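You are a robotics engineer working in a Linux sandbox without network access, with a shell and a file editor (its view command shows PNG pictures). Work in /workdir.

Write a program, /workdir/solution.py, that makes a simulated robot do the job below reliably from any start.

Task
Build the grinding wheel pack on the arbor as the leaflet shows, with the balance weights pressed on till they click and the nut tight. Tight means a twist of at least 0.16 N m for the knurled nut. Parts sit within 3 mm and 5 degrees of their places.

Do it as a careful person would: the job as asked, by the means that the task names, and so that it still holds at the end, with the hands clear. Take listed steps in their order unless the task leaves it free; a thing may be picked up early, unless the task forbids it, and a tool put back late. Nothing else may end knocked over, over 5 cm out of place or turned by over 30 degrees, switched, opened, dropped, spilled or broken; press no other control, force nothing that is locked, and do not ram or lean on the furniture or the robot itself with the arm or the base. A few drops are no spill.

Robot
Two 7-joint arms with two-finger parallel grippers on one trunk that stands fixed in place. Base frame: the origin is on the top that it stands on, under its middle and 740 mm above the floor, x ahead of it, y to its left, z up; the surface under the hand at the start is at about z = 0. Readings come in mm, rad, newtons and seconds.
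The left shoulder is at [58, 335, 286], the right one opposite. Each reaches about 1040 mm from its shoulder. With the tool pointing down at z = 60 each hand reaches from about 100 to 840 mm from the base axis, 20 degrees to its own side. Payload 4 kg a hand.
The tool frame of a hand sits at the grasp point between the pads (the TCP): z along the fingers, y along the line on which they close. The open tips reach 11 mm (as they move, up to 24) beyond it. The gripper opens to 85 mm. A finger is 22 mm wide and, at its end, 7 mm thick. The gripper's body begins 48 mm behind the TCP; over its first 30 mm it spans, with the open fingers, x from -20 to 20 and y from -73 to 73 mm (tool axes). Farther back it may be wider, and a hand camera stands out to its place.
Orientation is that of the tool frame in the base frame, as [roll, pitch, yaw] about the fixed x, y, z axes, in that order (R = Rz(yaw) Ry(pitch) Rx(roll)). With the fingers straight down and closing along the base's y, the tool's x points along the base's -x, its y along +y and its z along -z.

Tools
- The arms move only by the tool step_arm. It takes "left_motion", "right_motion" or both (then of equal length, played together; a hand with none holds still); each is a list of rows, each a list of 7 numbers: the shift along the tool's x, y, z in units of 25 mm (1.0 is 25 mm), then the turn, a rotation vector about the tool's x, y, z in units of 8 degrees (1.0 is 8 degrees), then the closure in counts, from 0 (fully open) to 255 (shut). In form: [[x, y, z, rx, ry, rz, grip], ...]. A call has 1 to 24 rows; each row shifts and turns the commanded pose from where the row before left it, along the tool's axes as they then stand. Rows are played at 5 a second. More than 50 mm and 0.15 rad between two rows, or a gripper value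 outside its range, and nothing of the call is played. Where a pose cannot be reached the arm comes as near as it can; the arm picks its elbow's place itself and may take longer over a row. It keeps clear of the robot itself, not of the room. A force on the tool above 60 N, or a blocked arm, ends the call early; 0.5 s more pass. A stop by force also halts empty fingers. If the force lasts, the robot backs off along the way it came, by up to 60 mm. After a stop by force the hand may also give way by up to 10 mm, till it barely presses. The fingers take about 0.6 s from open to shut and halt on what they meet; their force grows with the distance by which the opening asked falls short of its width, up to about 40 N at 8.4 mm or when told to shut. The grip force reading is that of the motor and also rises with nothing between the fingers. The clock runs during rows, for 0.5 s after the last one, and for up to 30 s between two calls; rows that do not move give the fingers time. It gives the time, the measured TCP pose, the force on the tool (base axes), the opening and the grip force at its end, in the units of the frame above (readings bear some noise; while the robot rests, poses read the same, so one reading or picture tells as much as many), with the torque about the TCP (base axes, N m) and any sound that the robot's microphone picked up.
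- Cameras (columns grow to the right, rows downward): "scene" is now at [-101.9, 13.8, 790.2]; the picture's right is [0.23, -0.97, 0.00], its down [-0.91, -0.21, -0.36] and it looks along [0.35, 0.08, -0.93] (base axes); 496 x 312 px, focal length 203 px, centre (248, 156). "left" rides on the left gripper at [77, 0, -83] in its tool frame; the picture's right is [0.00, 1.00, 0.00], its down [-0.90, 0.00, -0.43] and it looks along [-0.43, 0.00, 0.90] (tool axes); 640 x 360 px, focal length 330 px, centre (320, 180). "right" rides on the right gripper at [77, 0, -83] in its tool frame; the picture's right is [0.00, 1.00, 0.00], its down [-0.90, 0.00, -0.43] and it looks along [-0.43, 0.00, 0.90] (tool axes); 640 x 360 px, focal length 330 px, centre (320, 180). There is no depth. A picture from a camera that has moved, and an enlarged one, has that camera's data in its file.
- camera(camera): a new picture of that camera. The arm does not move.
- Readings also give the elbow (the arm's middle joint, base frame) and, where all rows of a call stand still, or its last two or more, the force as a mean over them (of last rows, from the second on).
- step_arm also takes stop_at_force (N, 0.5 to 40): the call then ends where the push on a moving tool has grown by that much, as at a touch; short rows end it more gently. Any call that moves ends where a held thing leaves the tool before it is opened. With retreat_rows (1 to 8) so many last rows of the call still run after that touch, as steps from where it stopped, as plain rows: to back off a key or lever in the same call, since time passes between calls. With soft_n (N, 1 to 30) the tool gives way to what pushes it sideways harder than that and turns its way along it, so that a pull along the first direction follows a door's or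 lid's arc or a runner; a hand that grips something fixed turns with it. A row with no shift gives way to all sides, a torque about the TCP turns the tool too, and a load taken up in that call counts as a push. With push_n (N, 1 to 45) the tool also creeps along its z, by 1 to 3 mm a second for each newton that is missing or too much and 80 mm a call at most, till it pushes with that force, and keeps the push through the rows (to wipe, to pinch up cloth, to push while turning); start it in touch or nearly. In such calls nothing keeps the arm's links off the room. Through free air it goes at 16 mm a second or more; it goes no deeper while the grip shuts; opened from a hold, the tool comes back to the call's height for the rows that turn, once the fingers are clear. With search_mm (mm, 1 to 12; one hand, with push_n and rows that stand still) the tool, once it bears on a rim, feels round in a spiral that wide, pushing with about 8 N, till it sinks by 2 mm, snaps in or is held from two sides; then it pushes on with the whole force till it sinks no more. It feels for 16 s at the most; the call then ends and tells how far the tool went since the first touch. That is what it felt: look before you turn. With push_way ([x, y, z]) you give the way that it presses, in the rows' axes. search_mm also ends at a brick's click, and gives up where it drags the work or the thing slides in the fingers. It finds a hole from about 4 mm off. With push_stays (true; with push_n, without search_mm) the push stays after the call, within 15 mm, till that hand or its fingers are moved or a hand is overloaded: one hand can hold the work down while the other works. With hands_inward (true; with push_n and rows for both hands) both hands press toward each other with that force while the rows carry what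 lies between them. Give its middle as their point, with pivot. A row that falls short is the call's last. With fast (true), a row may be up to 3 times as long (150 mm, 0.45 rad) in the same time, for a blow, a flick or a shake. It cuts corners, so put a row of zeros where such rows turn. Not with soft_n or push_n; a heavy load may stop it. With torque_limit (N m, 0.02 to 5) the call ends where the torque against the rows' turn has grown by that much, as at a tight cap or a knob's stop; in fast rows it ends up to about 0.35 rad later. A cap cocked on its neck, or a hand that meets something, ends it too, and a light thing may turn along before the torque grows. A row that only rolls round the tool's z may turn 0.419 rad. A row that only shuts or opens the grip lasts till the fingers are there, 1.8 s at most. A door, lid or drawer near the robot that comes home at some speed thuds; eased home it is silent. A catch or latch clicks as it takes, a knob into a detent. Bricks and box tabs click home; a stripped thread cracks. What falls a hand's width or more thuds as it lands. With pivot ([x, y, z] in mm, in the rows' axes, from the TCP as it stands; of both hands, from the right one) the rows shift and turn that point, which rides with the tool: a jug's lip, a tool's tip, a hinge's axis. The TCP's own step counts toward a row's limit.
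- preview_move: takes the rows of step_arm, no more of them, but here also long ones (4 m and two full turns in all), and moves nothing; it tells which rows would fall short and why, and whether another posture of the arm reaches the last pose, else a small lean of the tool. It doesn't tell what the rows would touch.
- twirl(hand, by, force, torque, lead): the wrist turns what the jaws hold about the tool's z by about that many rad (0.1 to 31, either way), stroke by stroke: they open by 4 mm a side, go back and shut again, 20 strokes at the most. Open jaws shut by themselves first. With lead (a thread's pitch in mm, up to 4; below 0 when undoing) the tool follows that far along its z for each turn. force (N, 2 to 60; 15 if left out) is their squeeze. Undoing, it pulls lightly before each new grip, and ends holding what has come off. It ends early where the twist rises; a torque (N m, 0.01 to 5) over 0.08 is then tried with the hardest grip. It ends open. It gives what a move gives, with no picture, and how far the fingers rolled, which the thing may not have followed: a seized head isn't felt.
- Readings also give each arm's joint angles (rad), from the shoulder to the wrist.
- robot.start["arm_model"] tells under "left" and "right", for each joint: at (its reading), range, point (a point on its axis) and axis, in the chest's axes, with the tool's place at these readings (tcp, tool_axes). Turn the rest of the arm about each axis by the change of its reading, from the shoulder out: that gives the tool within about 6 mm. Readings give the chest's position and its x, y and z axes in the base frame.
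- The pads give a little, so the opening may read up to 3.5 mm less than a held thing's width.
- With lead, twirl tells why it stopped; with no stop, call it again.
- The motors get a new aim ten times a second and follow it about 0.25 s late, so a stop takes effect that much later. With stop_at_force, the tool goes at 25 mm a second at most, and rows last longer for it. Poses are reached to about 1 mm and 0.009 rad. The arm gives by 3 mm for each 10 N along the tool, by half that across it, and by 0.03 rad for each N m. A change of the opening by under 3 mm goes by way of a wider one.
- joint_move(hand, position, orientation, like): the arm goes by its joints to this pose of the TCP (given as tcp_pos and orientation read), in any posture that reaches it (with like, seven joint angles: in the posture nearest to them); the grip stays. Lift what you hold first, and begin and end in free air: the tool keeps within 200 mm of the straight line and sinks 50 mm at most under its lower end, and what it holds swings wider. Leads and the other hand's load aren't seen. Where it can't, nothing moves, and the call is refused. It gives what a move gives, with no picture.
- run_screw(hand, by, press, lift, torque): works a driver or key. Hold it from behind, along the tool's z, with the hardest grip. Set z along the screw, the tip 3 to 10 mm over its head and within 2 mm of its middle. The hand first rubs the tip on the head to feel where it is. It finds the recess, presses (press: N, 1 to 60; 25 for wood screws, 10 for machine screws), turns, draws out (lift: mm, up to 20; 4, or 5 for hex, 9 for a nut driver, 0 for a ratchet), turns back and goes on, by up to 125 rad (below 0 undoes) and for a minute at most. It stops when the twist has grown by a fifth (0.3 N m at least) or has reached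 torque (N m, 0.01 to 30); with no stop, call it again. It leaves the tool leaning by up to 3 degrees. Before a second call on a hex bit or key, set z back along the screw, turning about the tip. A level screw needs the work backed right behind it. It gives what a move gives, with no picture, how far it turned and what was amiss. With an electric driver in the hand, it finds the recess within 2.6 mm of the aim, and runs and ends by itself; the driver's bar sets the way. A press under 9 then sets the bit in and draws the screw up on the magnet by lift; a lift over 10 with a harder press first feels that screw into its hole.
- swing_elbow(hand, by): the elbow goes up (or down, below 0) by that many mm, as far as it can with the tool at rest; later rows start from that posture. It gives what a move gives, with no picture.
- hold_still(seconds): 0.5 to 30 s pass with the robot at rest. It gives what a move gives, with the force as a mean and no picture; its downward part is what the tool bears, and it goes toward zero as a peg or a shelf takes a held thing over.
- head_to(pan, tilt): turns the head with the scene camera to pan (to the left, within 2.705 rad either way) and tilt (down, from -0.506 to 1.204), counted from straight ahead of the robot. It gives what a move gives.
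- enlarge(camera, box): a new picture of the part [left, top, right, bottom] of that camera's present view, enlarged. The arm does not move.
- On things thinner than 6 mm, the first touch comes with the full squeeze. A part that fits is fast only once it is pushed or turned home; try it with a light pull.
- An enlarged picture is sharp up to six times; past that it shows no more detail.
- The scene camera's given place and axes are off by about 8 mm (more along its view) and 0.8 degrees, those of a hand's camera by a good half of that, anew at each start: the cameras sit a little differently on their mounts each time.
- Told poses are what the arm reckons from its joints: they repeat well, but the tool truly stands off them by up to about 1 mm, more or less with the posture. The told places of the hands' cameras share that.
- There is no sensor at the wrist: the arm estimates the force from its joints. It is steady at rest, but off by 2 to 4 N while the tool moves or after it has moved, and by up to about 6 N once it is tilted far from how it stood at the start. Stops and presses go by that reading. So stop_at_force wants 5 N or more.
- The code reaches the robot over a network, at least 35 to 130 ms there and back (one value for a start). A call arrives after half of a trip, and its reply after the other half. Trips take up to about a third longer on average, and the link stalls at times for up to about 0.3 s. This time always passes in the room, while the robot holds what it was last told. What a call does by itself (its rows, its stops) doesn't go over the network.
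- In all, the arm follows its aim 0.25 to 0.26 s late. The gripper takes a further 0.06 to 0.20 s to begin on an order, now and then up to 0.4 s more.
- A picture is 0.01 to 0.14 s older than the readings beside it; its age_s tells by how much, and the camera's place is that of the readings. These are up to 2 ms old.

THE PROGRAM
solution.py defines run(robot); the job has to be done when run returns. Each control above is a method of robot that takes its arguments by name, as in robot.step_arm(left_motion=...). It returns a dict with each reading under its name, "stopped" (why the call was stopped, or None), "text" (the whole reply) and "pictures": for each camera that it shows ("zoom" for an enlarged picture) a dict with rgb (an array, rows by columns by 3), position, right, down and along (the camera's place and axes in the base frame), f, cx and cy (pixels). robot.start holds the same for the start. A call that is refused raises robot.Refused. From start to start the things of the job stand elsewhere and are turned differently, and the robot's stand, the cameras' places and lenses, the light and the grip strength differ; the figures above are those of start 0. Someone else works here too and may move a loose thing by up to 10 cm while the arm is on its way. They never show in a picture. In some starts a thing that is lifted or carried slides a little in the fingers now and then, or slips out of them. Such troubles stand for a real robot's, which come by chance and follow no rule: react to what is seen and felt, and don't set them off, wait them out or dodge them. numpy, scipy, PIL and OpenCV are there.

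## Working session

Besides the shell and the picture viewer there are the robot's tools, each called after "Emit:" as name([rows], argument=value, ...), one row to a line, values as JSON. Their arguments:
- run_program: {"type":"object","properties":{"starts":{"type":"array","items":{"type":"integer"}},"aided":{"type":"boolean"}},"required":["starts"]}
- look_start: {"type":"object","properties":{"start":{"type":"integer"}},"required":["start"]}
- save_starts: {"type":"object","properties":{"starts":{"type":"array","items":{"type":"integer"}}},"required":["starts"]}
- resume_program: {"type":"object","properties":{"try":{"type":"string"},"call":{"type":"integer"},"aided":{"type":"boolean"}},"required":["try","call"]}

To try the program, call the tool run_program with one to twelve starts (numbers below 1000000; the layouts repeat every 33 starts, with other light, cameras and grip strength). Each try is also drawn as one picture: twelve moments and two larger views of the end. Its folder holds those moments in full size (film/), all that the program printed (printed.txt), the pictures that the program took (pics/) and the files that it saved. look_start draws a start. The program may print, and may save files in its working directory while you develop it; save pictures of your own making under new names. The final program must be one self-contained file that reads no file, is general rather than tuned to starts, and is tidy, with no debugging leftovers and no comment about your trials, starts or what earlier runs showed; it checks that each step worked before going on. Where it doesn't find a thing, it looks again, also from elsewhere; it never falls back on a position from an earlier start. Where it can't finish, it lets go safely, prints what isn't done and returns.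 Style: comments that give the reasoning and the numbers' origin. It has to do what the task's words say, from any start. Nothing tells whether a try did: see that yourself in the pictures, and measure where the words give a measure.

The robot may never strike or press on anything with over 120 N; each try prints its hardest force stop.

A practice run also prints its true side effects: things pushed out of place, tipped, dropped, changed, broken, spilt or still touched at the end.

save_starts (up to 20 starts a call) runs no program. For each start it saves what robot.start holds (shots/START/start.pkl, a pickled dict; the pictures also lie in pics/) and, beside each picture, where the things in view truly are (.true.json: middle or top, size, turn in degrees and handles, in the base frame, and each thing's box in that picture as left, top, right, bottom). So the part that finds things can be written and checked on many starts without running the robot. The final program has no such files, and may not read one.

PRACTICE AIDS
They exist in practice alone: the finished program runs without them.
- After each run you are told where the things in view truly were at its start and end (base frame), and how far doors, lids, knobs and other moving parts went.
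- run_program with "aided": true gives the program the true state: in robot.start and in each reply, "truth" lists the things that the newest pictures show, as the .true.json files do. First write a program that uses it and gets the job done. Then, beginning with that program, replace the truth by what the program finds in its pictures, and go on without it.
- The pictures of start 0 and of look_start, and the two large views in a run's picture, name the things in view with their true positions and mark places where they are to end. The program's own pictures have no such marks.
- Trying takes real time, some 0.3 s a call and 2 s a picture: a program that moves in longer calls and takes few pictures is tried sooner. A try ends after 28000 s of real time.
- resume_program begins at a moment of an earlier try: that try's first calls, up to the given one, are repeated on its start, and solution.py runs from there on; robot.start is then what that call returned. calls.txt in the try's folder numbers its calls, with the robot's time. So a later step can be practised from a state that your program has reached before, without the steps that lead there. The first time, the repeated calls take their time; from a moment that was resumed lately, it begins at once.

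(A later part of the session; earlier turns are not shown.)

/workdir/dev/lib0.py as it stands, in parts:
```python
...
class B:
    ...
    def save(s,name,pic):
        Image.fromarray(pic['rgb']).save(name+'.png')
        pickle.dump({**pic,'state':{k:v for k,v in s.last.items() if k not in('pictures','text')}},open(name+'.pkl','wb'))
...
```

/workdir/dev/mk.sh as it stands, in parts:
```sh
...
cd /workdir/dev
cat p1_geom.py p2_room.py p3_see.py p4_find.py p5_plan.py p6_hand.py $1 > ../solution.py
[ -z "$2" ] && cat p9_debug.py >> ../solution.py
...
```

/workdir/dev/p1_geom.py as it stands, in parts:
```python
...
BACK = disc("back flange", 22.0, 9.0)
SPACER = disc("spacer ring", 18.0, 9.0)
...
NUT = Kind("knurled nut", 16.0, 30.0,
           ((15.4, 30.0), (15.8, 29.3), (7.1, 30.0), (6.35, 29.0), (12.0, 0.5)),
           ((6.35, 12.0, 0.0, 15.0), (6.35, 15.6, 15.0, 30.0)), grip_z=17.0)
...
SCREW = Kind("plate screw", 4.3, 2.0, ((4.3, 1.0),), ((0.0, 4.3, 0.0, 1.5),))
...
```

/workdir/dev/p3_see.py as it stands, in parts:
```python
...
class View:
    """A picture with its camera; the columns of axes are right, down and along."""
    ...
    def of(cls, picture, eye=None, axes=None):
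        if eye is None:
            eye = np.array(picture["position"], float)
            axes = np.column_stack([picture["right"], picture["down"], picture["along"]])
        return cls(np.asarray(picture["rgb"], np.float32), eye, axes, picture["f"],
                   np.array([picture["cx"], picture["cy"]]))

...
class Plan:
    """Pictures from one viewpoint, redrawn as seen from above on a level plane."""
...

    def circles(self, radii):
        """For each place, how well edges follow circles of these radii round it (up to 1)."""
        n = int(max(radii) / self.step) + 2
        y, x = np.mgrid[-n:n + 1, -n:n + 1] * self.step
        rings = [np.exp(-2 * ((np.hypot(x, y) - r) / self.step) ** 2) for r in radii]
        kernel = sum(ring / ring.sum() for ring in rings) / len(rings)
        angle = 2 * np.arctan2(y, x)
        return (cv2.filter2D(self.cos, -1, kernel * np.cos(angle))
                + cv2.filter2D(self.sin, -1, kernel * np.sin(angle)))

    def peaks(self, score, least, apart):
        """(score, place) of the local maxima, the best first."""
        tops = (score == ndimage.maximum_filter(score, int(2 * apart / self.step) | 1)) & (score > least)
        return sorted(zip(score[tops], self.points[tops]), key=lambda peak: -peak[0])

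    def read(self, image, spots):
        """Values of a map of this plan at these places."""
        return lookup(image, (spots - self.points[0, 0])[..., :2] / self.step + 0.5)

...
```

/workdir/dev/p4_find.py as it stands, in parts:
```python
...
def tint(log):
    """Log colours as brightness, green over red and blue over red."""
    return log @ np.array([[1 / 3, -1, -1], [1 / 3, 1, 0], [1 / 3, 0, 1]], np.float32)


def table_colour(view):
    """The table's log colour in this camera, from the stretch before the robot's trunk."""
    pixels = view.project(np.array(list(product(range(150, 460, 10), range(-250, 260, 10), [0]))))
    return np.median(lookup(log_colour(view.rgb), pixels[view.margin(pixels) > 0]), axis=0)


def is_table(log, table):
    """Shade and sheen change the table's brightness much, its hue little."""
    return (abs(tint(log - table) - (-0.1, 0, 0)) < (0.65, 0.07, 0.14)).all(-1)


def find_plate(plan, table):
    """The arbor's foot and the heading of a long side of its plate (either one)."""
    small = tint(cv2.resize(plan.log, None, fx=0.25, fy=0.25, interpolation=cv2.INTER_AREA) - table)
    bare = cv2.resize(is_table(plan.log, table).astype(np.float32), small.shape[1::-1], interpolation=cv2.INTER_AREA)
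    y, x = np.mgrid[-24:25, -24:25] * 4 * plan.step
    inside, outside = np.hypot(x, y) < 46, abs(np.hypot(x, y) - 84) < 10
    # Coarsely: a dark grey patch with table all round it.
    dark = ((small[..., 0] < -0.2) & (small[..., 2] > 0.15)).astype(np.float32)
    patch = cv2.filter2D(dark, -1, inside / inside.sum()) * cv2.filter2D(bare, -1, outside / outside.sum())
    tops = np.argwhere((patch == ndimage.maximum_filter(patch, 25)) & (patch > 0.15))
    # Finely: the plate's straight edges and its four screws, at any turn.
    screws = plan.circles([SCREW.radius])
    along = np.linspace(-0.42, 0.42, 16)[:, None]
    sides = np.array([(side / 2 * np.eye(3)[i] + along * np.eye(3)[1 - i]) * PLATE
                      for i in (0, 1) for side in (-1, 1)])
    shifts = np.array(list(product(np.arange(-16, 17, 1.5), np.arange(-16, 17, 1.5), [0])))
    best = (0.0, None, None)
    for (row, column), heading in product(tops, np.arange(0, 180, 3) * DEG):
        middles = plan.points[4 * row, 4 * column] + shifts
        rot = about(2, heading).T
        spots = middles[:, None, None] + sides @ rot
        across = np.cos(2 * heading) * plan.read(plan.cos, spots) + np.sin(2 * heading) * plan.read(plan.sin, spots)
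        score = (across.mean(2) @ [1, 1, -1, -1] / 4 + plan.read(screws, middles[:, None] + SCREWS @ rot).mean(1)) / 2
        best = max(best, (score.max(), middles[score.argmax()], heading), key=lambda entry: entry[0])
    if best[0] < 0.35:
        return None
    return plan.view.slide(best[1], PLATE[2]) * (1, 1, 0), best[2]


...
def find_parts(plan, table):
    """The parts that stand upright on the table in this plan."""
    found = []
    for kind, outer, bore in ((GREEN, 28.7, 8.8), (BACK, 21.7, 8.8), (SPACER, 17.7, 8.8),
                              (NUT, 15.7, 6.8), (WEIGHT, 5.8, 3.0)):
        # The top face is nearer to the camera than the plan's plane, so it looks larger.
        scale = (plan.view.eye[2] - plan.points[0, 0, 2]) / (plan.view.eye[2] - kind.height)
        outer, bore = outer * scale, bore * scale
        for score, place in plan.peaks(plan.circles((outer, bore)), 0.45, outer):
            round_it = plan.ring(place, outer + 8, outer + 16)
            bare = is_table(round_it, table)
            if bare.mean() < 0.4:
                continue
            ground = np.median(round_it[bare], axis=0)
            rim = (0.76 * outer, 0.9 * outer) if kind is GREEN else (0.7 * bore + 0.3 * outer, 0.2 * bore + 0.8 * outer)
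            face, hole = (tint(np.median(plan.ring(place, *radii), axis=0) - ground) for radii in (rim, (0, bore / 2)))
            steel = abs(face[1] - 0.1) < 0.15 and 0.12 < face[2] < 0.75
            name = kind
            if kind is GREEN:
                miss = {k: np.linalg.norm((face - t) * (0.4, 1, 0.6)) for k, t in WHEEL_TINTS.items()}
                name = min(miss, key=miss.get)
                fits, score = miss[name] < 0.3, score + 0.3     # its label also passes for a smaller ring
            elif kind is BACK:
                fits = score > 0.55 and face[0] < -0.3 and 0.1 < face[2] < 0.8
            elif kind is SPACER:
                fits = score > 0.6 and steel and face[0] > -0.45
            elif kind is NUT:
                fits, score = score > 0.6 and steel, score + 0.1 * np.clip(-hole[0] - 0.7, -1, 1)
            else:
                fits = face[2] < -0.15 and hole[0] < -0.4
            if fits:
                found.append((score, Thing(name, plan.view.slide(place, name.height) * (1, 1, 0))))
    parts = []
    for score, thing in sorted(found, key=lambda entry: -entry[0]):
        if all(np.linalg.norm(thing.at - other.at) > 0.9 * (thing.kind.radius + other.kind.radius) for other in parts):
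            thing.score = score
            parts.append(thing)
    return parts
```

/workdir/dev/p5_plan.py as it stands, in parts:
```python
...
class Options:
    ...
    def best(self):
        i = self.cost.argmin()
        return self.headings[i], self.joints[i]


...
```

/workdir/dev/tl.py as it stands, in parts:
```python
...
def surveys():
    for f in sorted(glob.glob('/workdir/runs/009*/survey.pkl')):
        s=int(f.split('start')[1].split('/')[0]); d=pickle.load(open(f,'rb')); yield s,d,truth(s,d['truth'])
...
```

```bash
cd /workdir/dev; python3 - <<'E'
s=open('p3_see.py').read()
a=s.index('    def circles(self'); b=s.index('    def peaks(')
s=s[:a]+'''    def circles(self, radius):
        """For each place, how well edges follow a circle of this radius round it (0 to 1)."""
        n = int(radius / self.step) + 2
        y, x = np.mgrid[-n:n + 1, -n:n + 1] * self.step
        ring = np.exp(-2 * ((np.hypot(x, y) - radius) / self.step) ** 2)
        ring, angle = ring / ring.sum(), 2 * np.arctan2(y, x)
        return (cv2.filter2D(self.cos, -1, ring * np.cos(angle))
                + cv2.filter2D(self.sin, -1, ring * np.sin(angle))).clip(0)

'''+s[b:]
open('p3_see.py','w').write(s)
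s=open('p4_find.py').read()
s=s.replace("plan.circles([SCREW.radius])","plan.circles(SCREW.radius)")
s=s.replace("plan.peaks(plan.circles((outer, bore)), 0.45, outer)","plan.peaks(np.sqrt(plan.circles(outer) * plan.circles(bore)), 0.45, outer)")
s=s.replace("fits, score = miss[name] < 0.3, score + 0.3 ","fits, score = miss[name] < 0.25, score + 0.2")
s=s.replace("""    tops = np.argwhere((patch == ndimage.maximum_filter(patch, 25)) & (patch > 0.15))
""","""    tops = np.argwhere((patch == ndimage.maximum_filter(patch, 25)) & (patch > 0.15))
    tops = sorted(tops, key=lambda top: -patch[tuple(top)])[:4]
""")
s=s.replace("> 0.9 * (thing.kind.radius + other.kind.radius) for","> thing.kind.radius + other.kind.radius + 8 for")
s=s.replace("    if best[0] < 0.35:","    print('      plate',best[0],[round(float(patch[tuple(t)]),2) for t in tops])\n    if best[0] < 0.35:")
open('p4_find.py','w').write(s)
E
python3 t19.py | cut -c1-220
```

```text
      plate 0.8615866293839645 [0.85, 0.44, 0.42, 0.41]
1 scene 7 / 11 bias [-11.24   6.33] [1.89 1.96] miss [('flange', [738.0, 24.0]), ('r ring', [542.0, 107.0]), ('r ring', [409.0, -100.0]), ('ed nut', [731.0, 113.0])] FALSE [('knurled nut', [386.0, -93.0], 0.89), ('cream 
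    leaflet (array([-0.85,  0.77, -0.1 ]), np.float32(1.5048252)) [2.  1.1 0.6 0.1]
      plate 0.3127455019566696 [0.66, 0.35, 0.31]
1 left 4 / 11 bias [-1.31 -0.34] [1.23 3.94] miss  FALSE [] plate None
      plate 0.21041374496156887 [0.69, 0.57, 0.57, 0.57]
1 right 5 / 11 bias [ 0.31 -1.53] [0.43 0.41] miss  FALSE [] plate None
      plate 0.7322131243417971 [0.83, 0.62, 0.62, 0.62]
10 scene 11 / 11 bias [-13.55   0.85] [6.73 3.69] miss [] FALSE [] plate (array([567.85, -19.45]), 90)
    leaflet (array([ 1.97, -7.8 ,  0.15]), np.float32(1.4303918)) [1.8 1.1 0.6 0.1]
      plate 0.24128203247286367 [0.65, 0.48, 0.48, 0.48]
10 left 3 / 11 bias [0.82 1.26] [0.74 0.32] miss  FALSE [] plate None
      plate 0.211291813435174 [0.7, 0.55, 0.55, 0.55]
10 right 5 / 11 bias [-0.54 -2.83] [0.41 0.4 ] miss  FALSE [] plate None
      plate 0.802279339870438 [0.78, 0.63, 0.63, 0.63]
13 scene 11 / 11 bias [ -7.41 -23.89] [4.06 0.92] miss [] FALSE [] plate (array([474.08, -42.89]), 90)
    leaflet (array([-7.51, -3.62,  0.5 ]), np.float32(1.8793113)) [1.7 1.2 0.6 0.1]
      plate 0.8750272316392511 [0.65, 0.64, 0.56, 0.56]
13 left 4 / 11 bias [-4.88 -6.65] [0.57 1.59] miss  FALSE [] plate (array([476.03, -26.45]), 90)
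      plate 0.8743206717190333 [0.79, 0.68, 0.54, 0.54]
13 right 6 / 11 bias [4.88 2.16] [0.32 0.31] miss  FALSE [] plate (array([485.49, -17.44]), 90)
      plate 0.880584487458691 [0.88, 0.62, 0.62, 0.62]
14 scene 11 / 11 bias [-10.3   -7.43] [1.06 0.61] miss [] FALSE [] plate (array([ 220.23, -187.03]), 0)
    leaflet (array([-2.86,  5.49, -0.03]), np.float32(2.0139852)) [1.8 1.2 0.6 0.1]
      plate 0.2082521869513645 [0.68, 0.55, 0.53, 0.34]
14 left 3 / 11 bias [-1.16  2.84] [0.22 0.05] miss  FALSE [] plate None
      plate 0.9213518351316452 [0.83, 0.64, 0.57, 0.57]
14 right 7 / 11 bias [ 2.53 -1.14] [0.44 0.57] miss  FALSE [] plate (array([ 233.25, -180.94]), 0)
      plate 0.7496106291655451 [0.88, 0.62, 0.62, 0.62]
15 scene 10 / 11 bias [12.86 -3.42] [1.29 1.6 ] miss [('flange', [881.0, -54.0])] FALSE [] plate (array([593.78, -23.44]), 90)
    leaflet (array([ 7.05,  0.98, -0.63]), np.float32(1.8919582)) [1.9 1.1 0.6 0.1]
      plate 0.19883925259731916 [0.64, 0.57, 0.57, 0.57]
15 left 5 / 11 bias [-4.5  -0.15] [0.51 0.87] miss  FALSE [] plate None
      plate 0.18518362650556244 [0.66, 0.56, 0.56, 0.56]
15 right 5 / 11 bias [ 1.17 -2.19] [0.81 0.69] miss  FALSE [] plate None
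      plate 0.8344161632703617 [0.87, 0.62, 0.62, 0.62]
20 scene 11 / 11 bias [10.99  1.37] [2.01 2.  ] miss [] FALSE [] plate (array([ 292.04, -180.04]), 0)
    leaflet (array([ 4.11, -1.46,  0.61]), np.float32(1.9397906)) [1.9 1.2 0.5 0.1]
      plate 0.1732298503913179 [0.57, 0.56, 0.56, 0.56]
20 left 5 / 11 bias [2.31 0.1 ] [0.51 0.27] miss  FALSE [] plate None
      plate 0.9009360576746985 [0.84, 0.65, 0.6, 0.58]
20 right 6 / 11 bias [-2.71 -0.23] [0.55 0.55] miss  FALSE [] plate (array([ 277.11, -178.95]), 0)
      plate 0.8471327046863735 [0.87, 0.62, 0.62, 0.62]
25 scene 11 / 11 bias [11.97 -1.71] [1.17 1.99] miss [] FALSE [] plate (array([ 241.17, -182.04]), 0)
    leaflet (array([ 1.58, -1.66,  0.87]), np.float32(1.9282058)) [1.8 1.1 0.5 0.1]
      plate 0.22815026078656944 [0.7, 0.59, 0.56, 0.38]
25 left 3 / 11 bias [0.21 2.15] [1.03 0.41] miss  FALSE [] plate None
      plate 0.9150958983227611 [0.81, 0.65, 0.57, 0.56]
25 right 8 / 11 bias [-1.31  1.71] [0.49 0.42] miss  FALSE [] plate (array([ 228.26, -178.46]), 0)
      plate 0.7588781038066372 [0.85, 0.62, 0.62, 0.62]
4 scene 11 / 11 bias [ -3.45 -10.9 ] [2.09 3.58] miss [] FALSE [] plate (array([277.58, -92.27]), 0)
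    leaflet (array([ 4.25, -3.98,  0.48]), np.float32(1.9783959)) [1.8 1.1 0.5 0.1]
      plate 0.21373364905278372 [0.63, 0.5, 0.48, 0.48]
4 left 5 / 11 bias [-0.97 -1.04] [0.67 0.33] miss  FALSE [] plate None
      plate 0.7265306386398152 [0.65, 0.64, 0.62, 0.62]
4 right 5 / 11 bias [-5.4 -3.2] [1.86 3.57] miss  FALSE [] plate (array([273.12, -81.74]), 0)
      plate 0.8576520380447619 [0.87, 0.63, 0.63, 0.63]
5 scene 9 / 11 bias [-9.06  4.18] [1.85 2.34] miss [('weight', [177.0, -426.0]), ('weight', [204.0, -500.0])] FALSE [] plate (array([ 272.09, -275.3 ]), 0)
    leaflet (array([-4.1 ,  5.77,  0.83]), np.float32(1.96552)) [1.9 1.2 0.5 0.1]
      plate 0.2064332603718185 [0.6, 0.56, 0.56, 0.56]
5 left 3 / 11 bias [-2.95 -5.61] [0.08 0.26] miss  FALSE [] plate None
      plate 0.9075034068664536 [0.84, 0.65, 0.65, 0.65]
5 right 9 / 11 bias [0.14 1.87] [0.65 0.55] miss  FALSE [] plate (array([ 279.59, -278.66]), 0)
      plate 0.8601418714388274 [0.8, 0.63, 0.63, 0.63]
8 scene 11 / 11 bias [ -9.85 -16.88] [1.15 1.43] miss [] FALSE [] plate (array([471.09, -36.91]), 90)
    leaflet (array([-2.22,  2.64,  0.02]), np.float32(1.8650293)) [1.8 1.1 0.5 0.1]
      plate 0.8642429598839954 [0.74, 0.69, 0.58, 0.55]
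8 left 5 / 11 bias [-3.55  6.36] [1.02 4.01] miss  FALSE [] plate (array([476.52, -15.47]), 90)
      plate 0.8883098573423922 [0.86, 0.67, 0.46, 0.46]
8 right 8 / 11 bias [ 3.31 -1.7 ] [0.72 1.53] miss  FALSE [] plate (array([482.52, -21.92]), 90)
```

```bash
cd /workdir/dev; cat > t20.py <<'E'
from tl import *
ims=[]
for s,d,(th,leaf) in surveys():
    if s not in (1,15): continue
    wide=View.of(d['scene']['wide']); tab=table_colour(wide); print(np.exp(tab)-12)
    pl=Plan([View.of(t) for t in d['scene']['tiles']],(520,0),(560,700),10.,1.)
    rgb=(np.exp(pl.log)-12).clip(0,255).astype(np.uint8); m=is_table(pl.log,tab)
    ims.append(np.hstack([rgb[300:1100,100:],np.dstack([m[300:1100,100:]*255]*3).astype(np.uint8)[:,::2]]))
    for t in th:
        if t.kind in (BACK,SPACER,NUT):
            k=t.kind; o,b={BACK:(21.7,8.8),SPACER:(17.7,8.8),NUT:(16.1,7)}[k]
            sc,p=min(pl.peaks(np.sqrt(pl.circles(o)*pl.circles(b)),.3,o),key=lambda x:np.linalg.norm(x[1]-t.at))
            r=pl.ring(p,o+8,o+16); print(s,k.name,sc,is_table(r,tab).mean(),tint(np.median(r,0)-tab),tint(np.median(pl.ring(p,.7*b+.3*o,.2*b+.8*o),0)-np.median(r,0)))
Image.fromarray(np.vstack(ims)).save('../pics/m.png')
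E
python3 t20.py
```

```text
[160.87 155.19 166.32]
1 back flange 0.40543944 1.0 [ 0.04 -0.   -0.01] [-0.76  0.09  0.35]
1 spacer ring 0.98581004 1.0 [ 0.03 -0.   -0.  ] [ 0.4   0.04 -0.02]
1 spacer ring 0.98916173 1.0 [-0.01 -0.   -0.02] [0.39 0.09 0.1 ]
1 knurled nut 0.9743446 1.0 [ 0.06 -0.   -0.01] [ 0.37  0.04 -0.02]
[204.03 178.67 142.87]
15 back flange 0.88339174 1.0 [-0.03 -0.   -0.  ] [-0.7   0.1   0.37]
15 spacer ring 0.98195 1.0 [-0.08 -0.   -0.02] [0.32 0.1  0.32]
15 spacer ring 0.8912893 0.9583333333333334 [-0.08 -0.01 -0.03] [-0.01  0.1   0.33]
15 knurled nut 0.88876843 0.9722222222222222 [-0.07 -0.   -0.01] [0.06 0.09 0.31]
```

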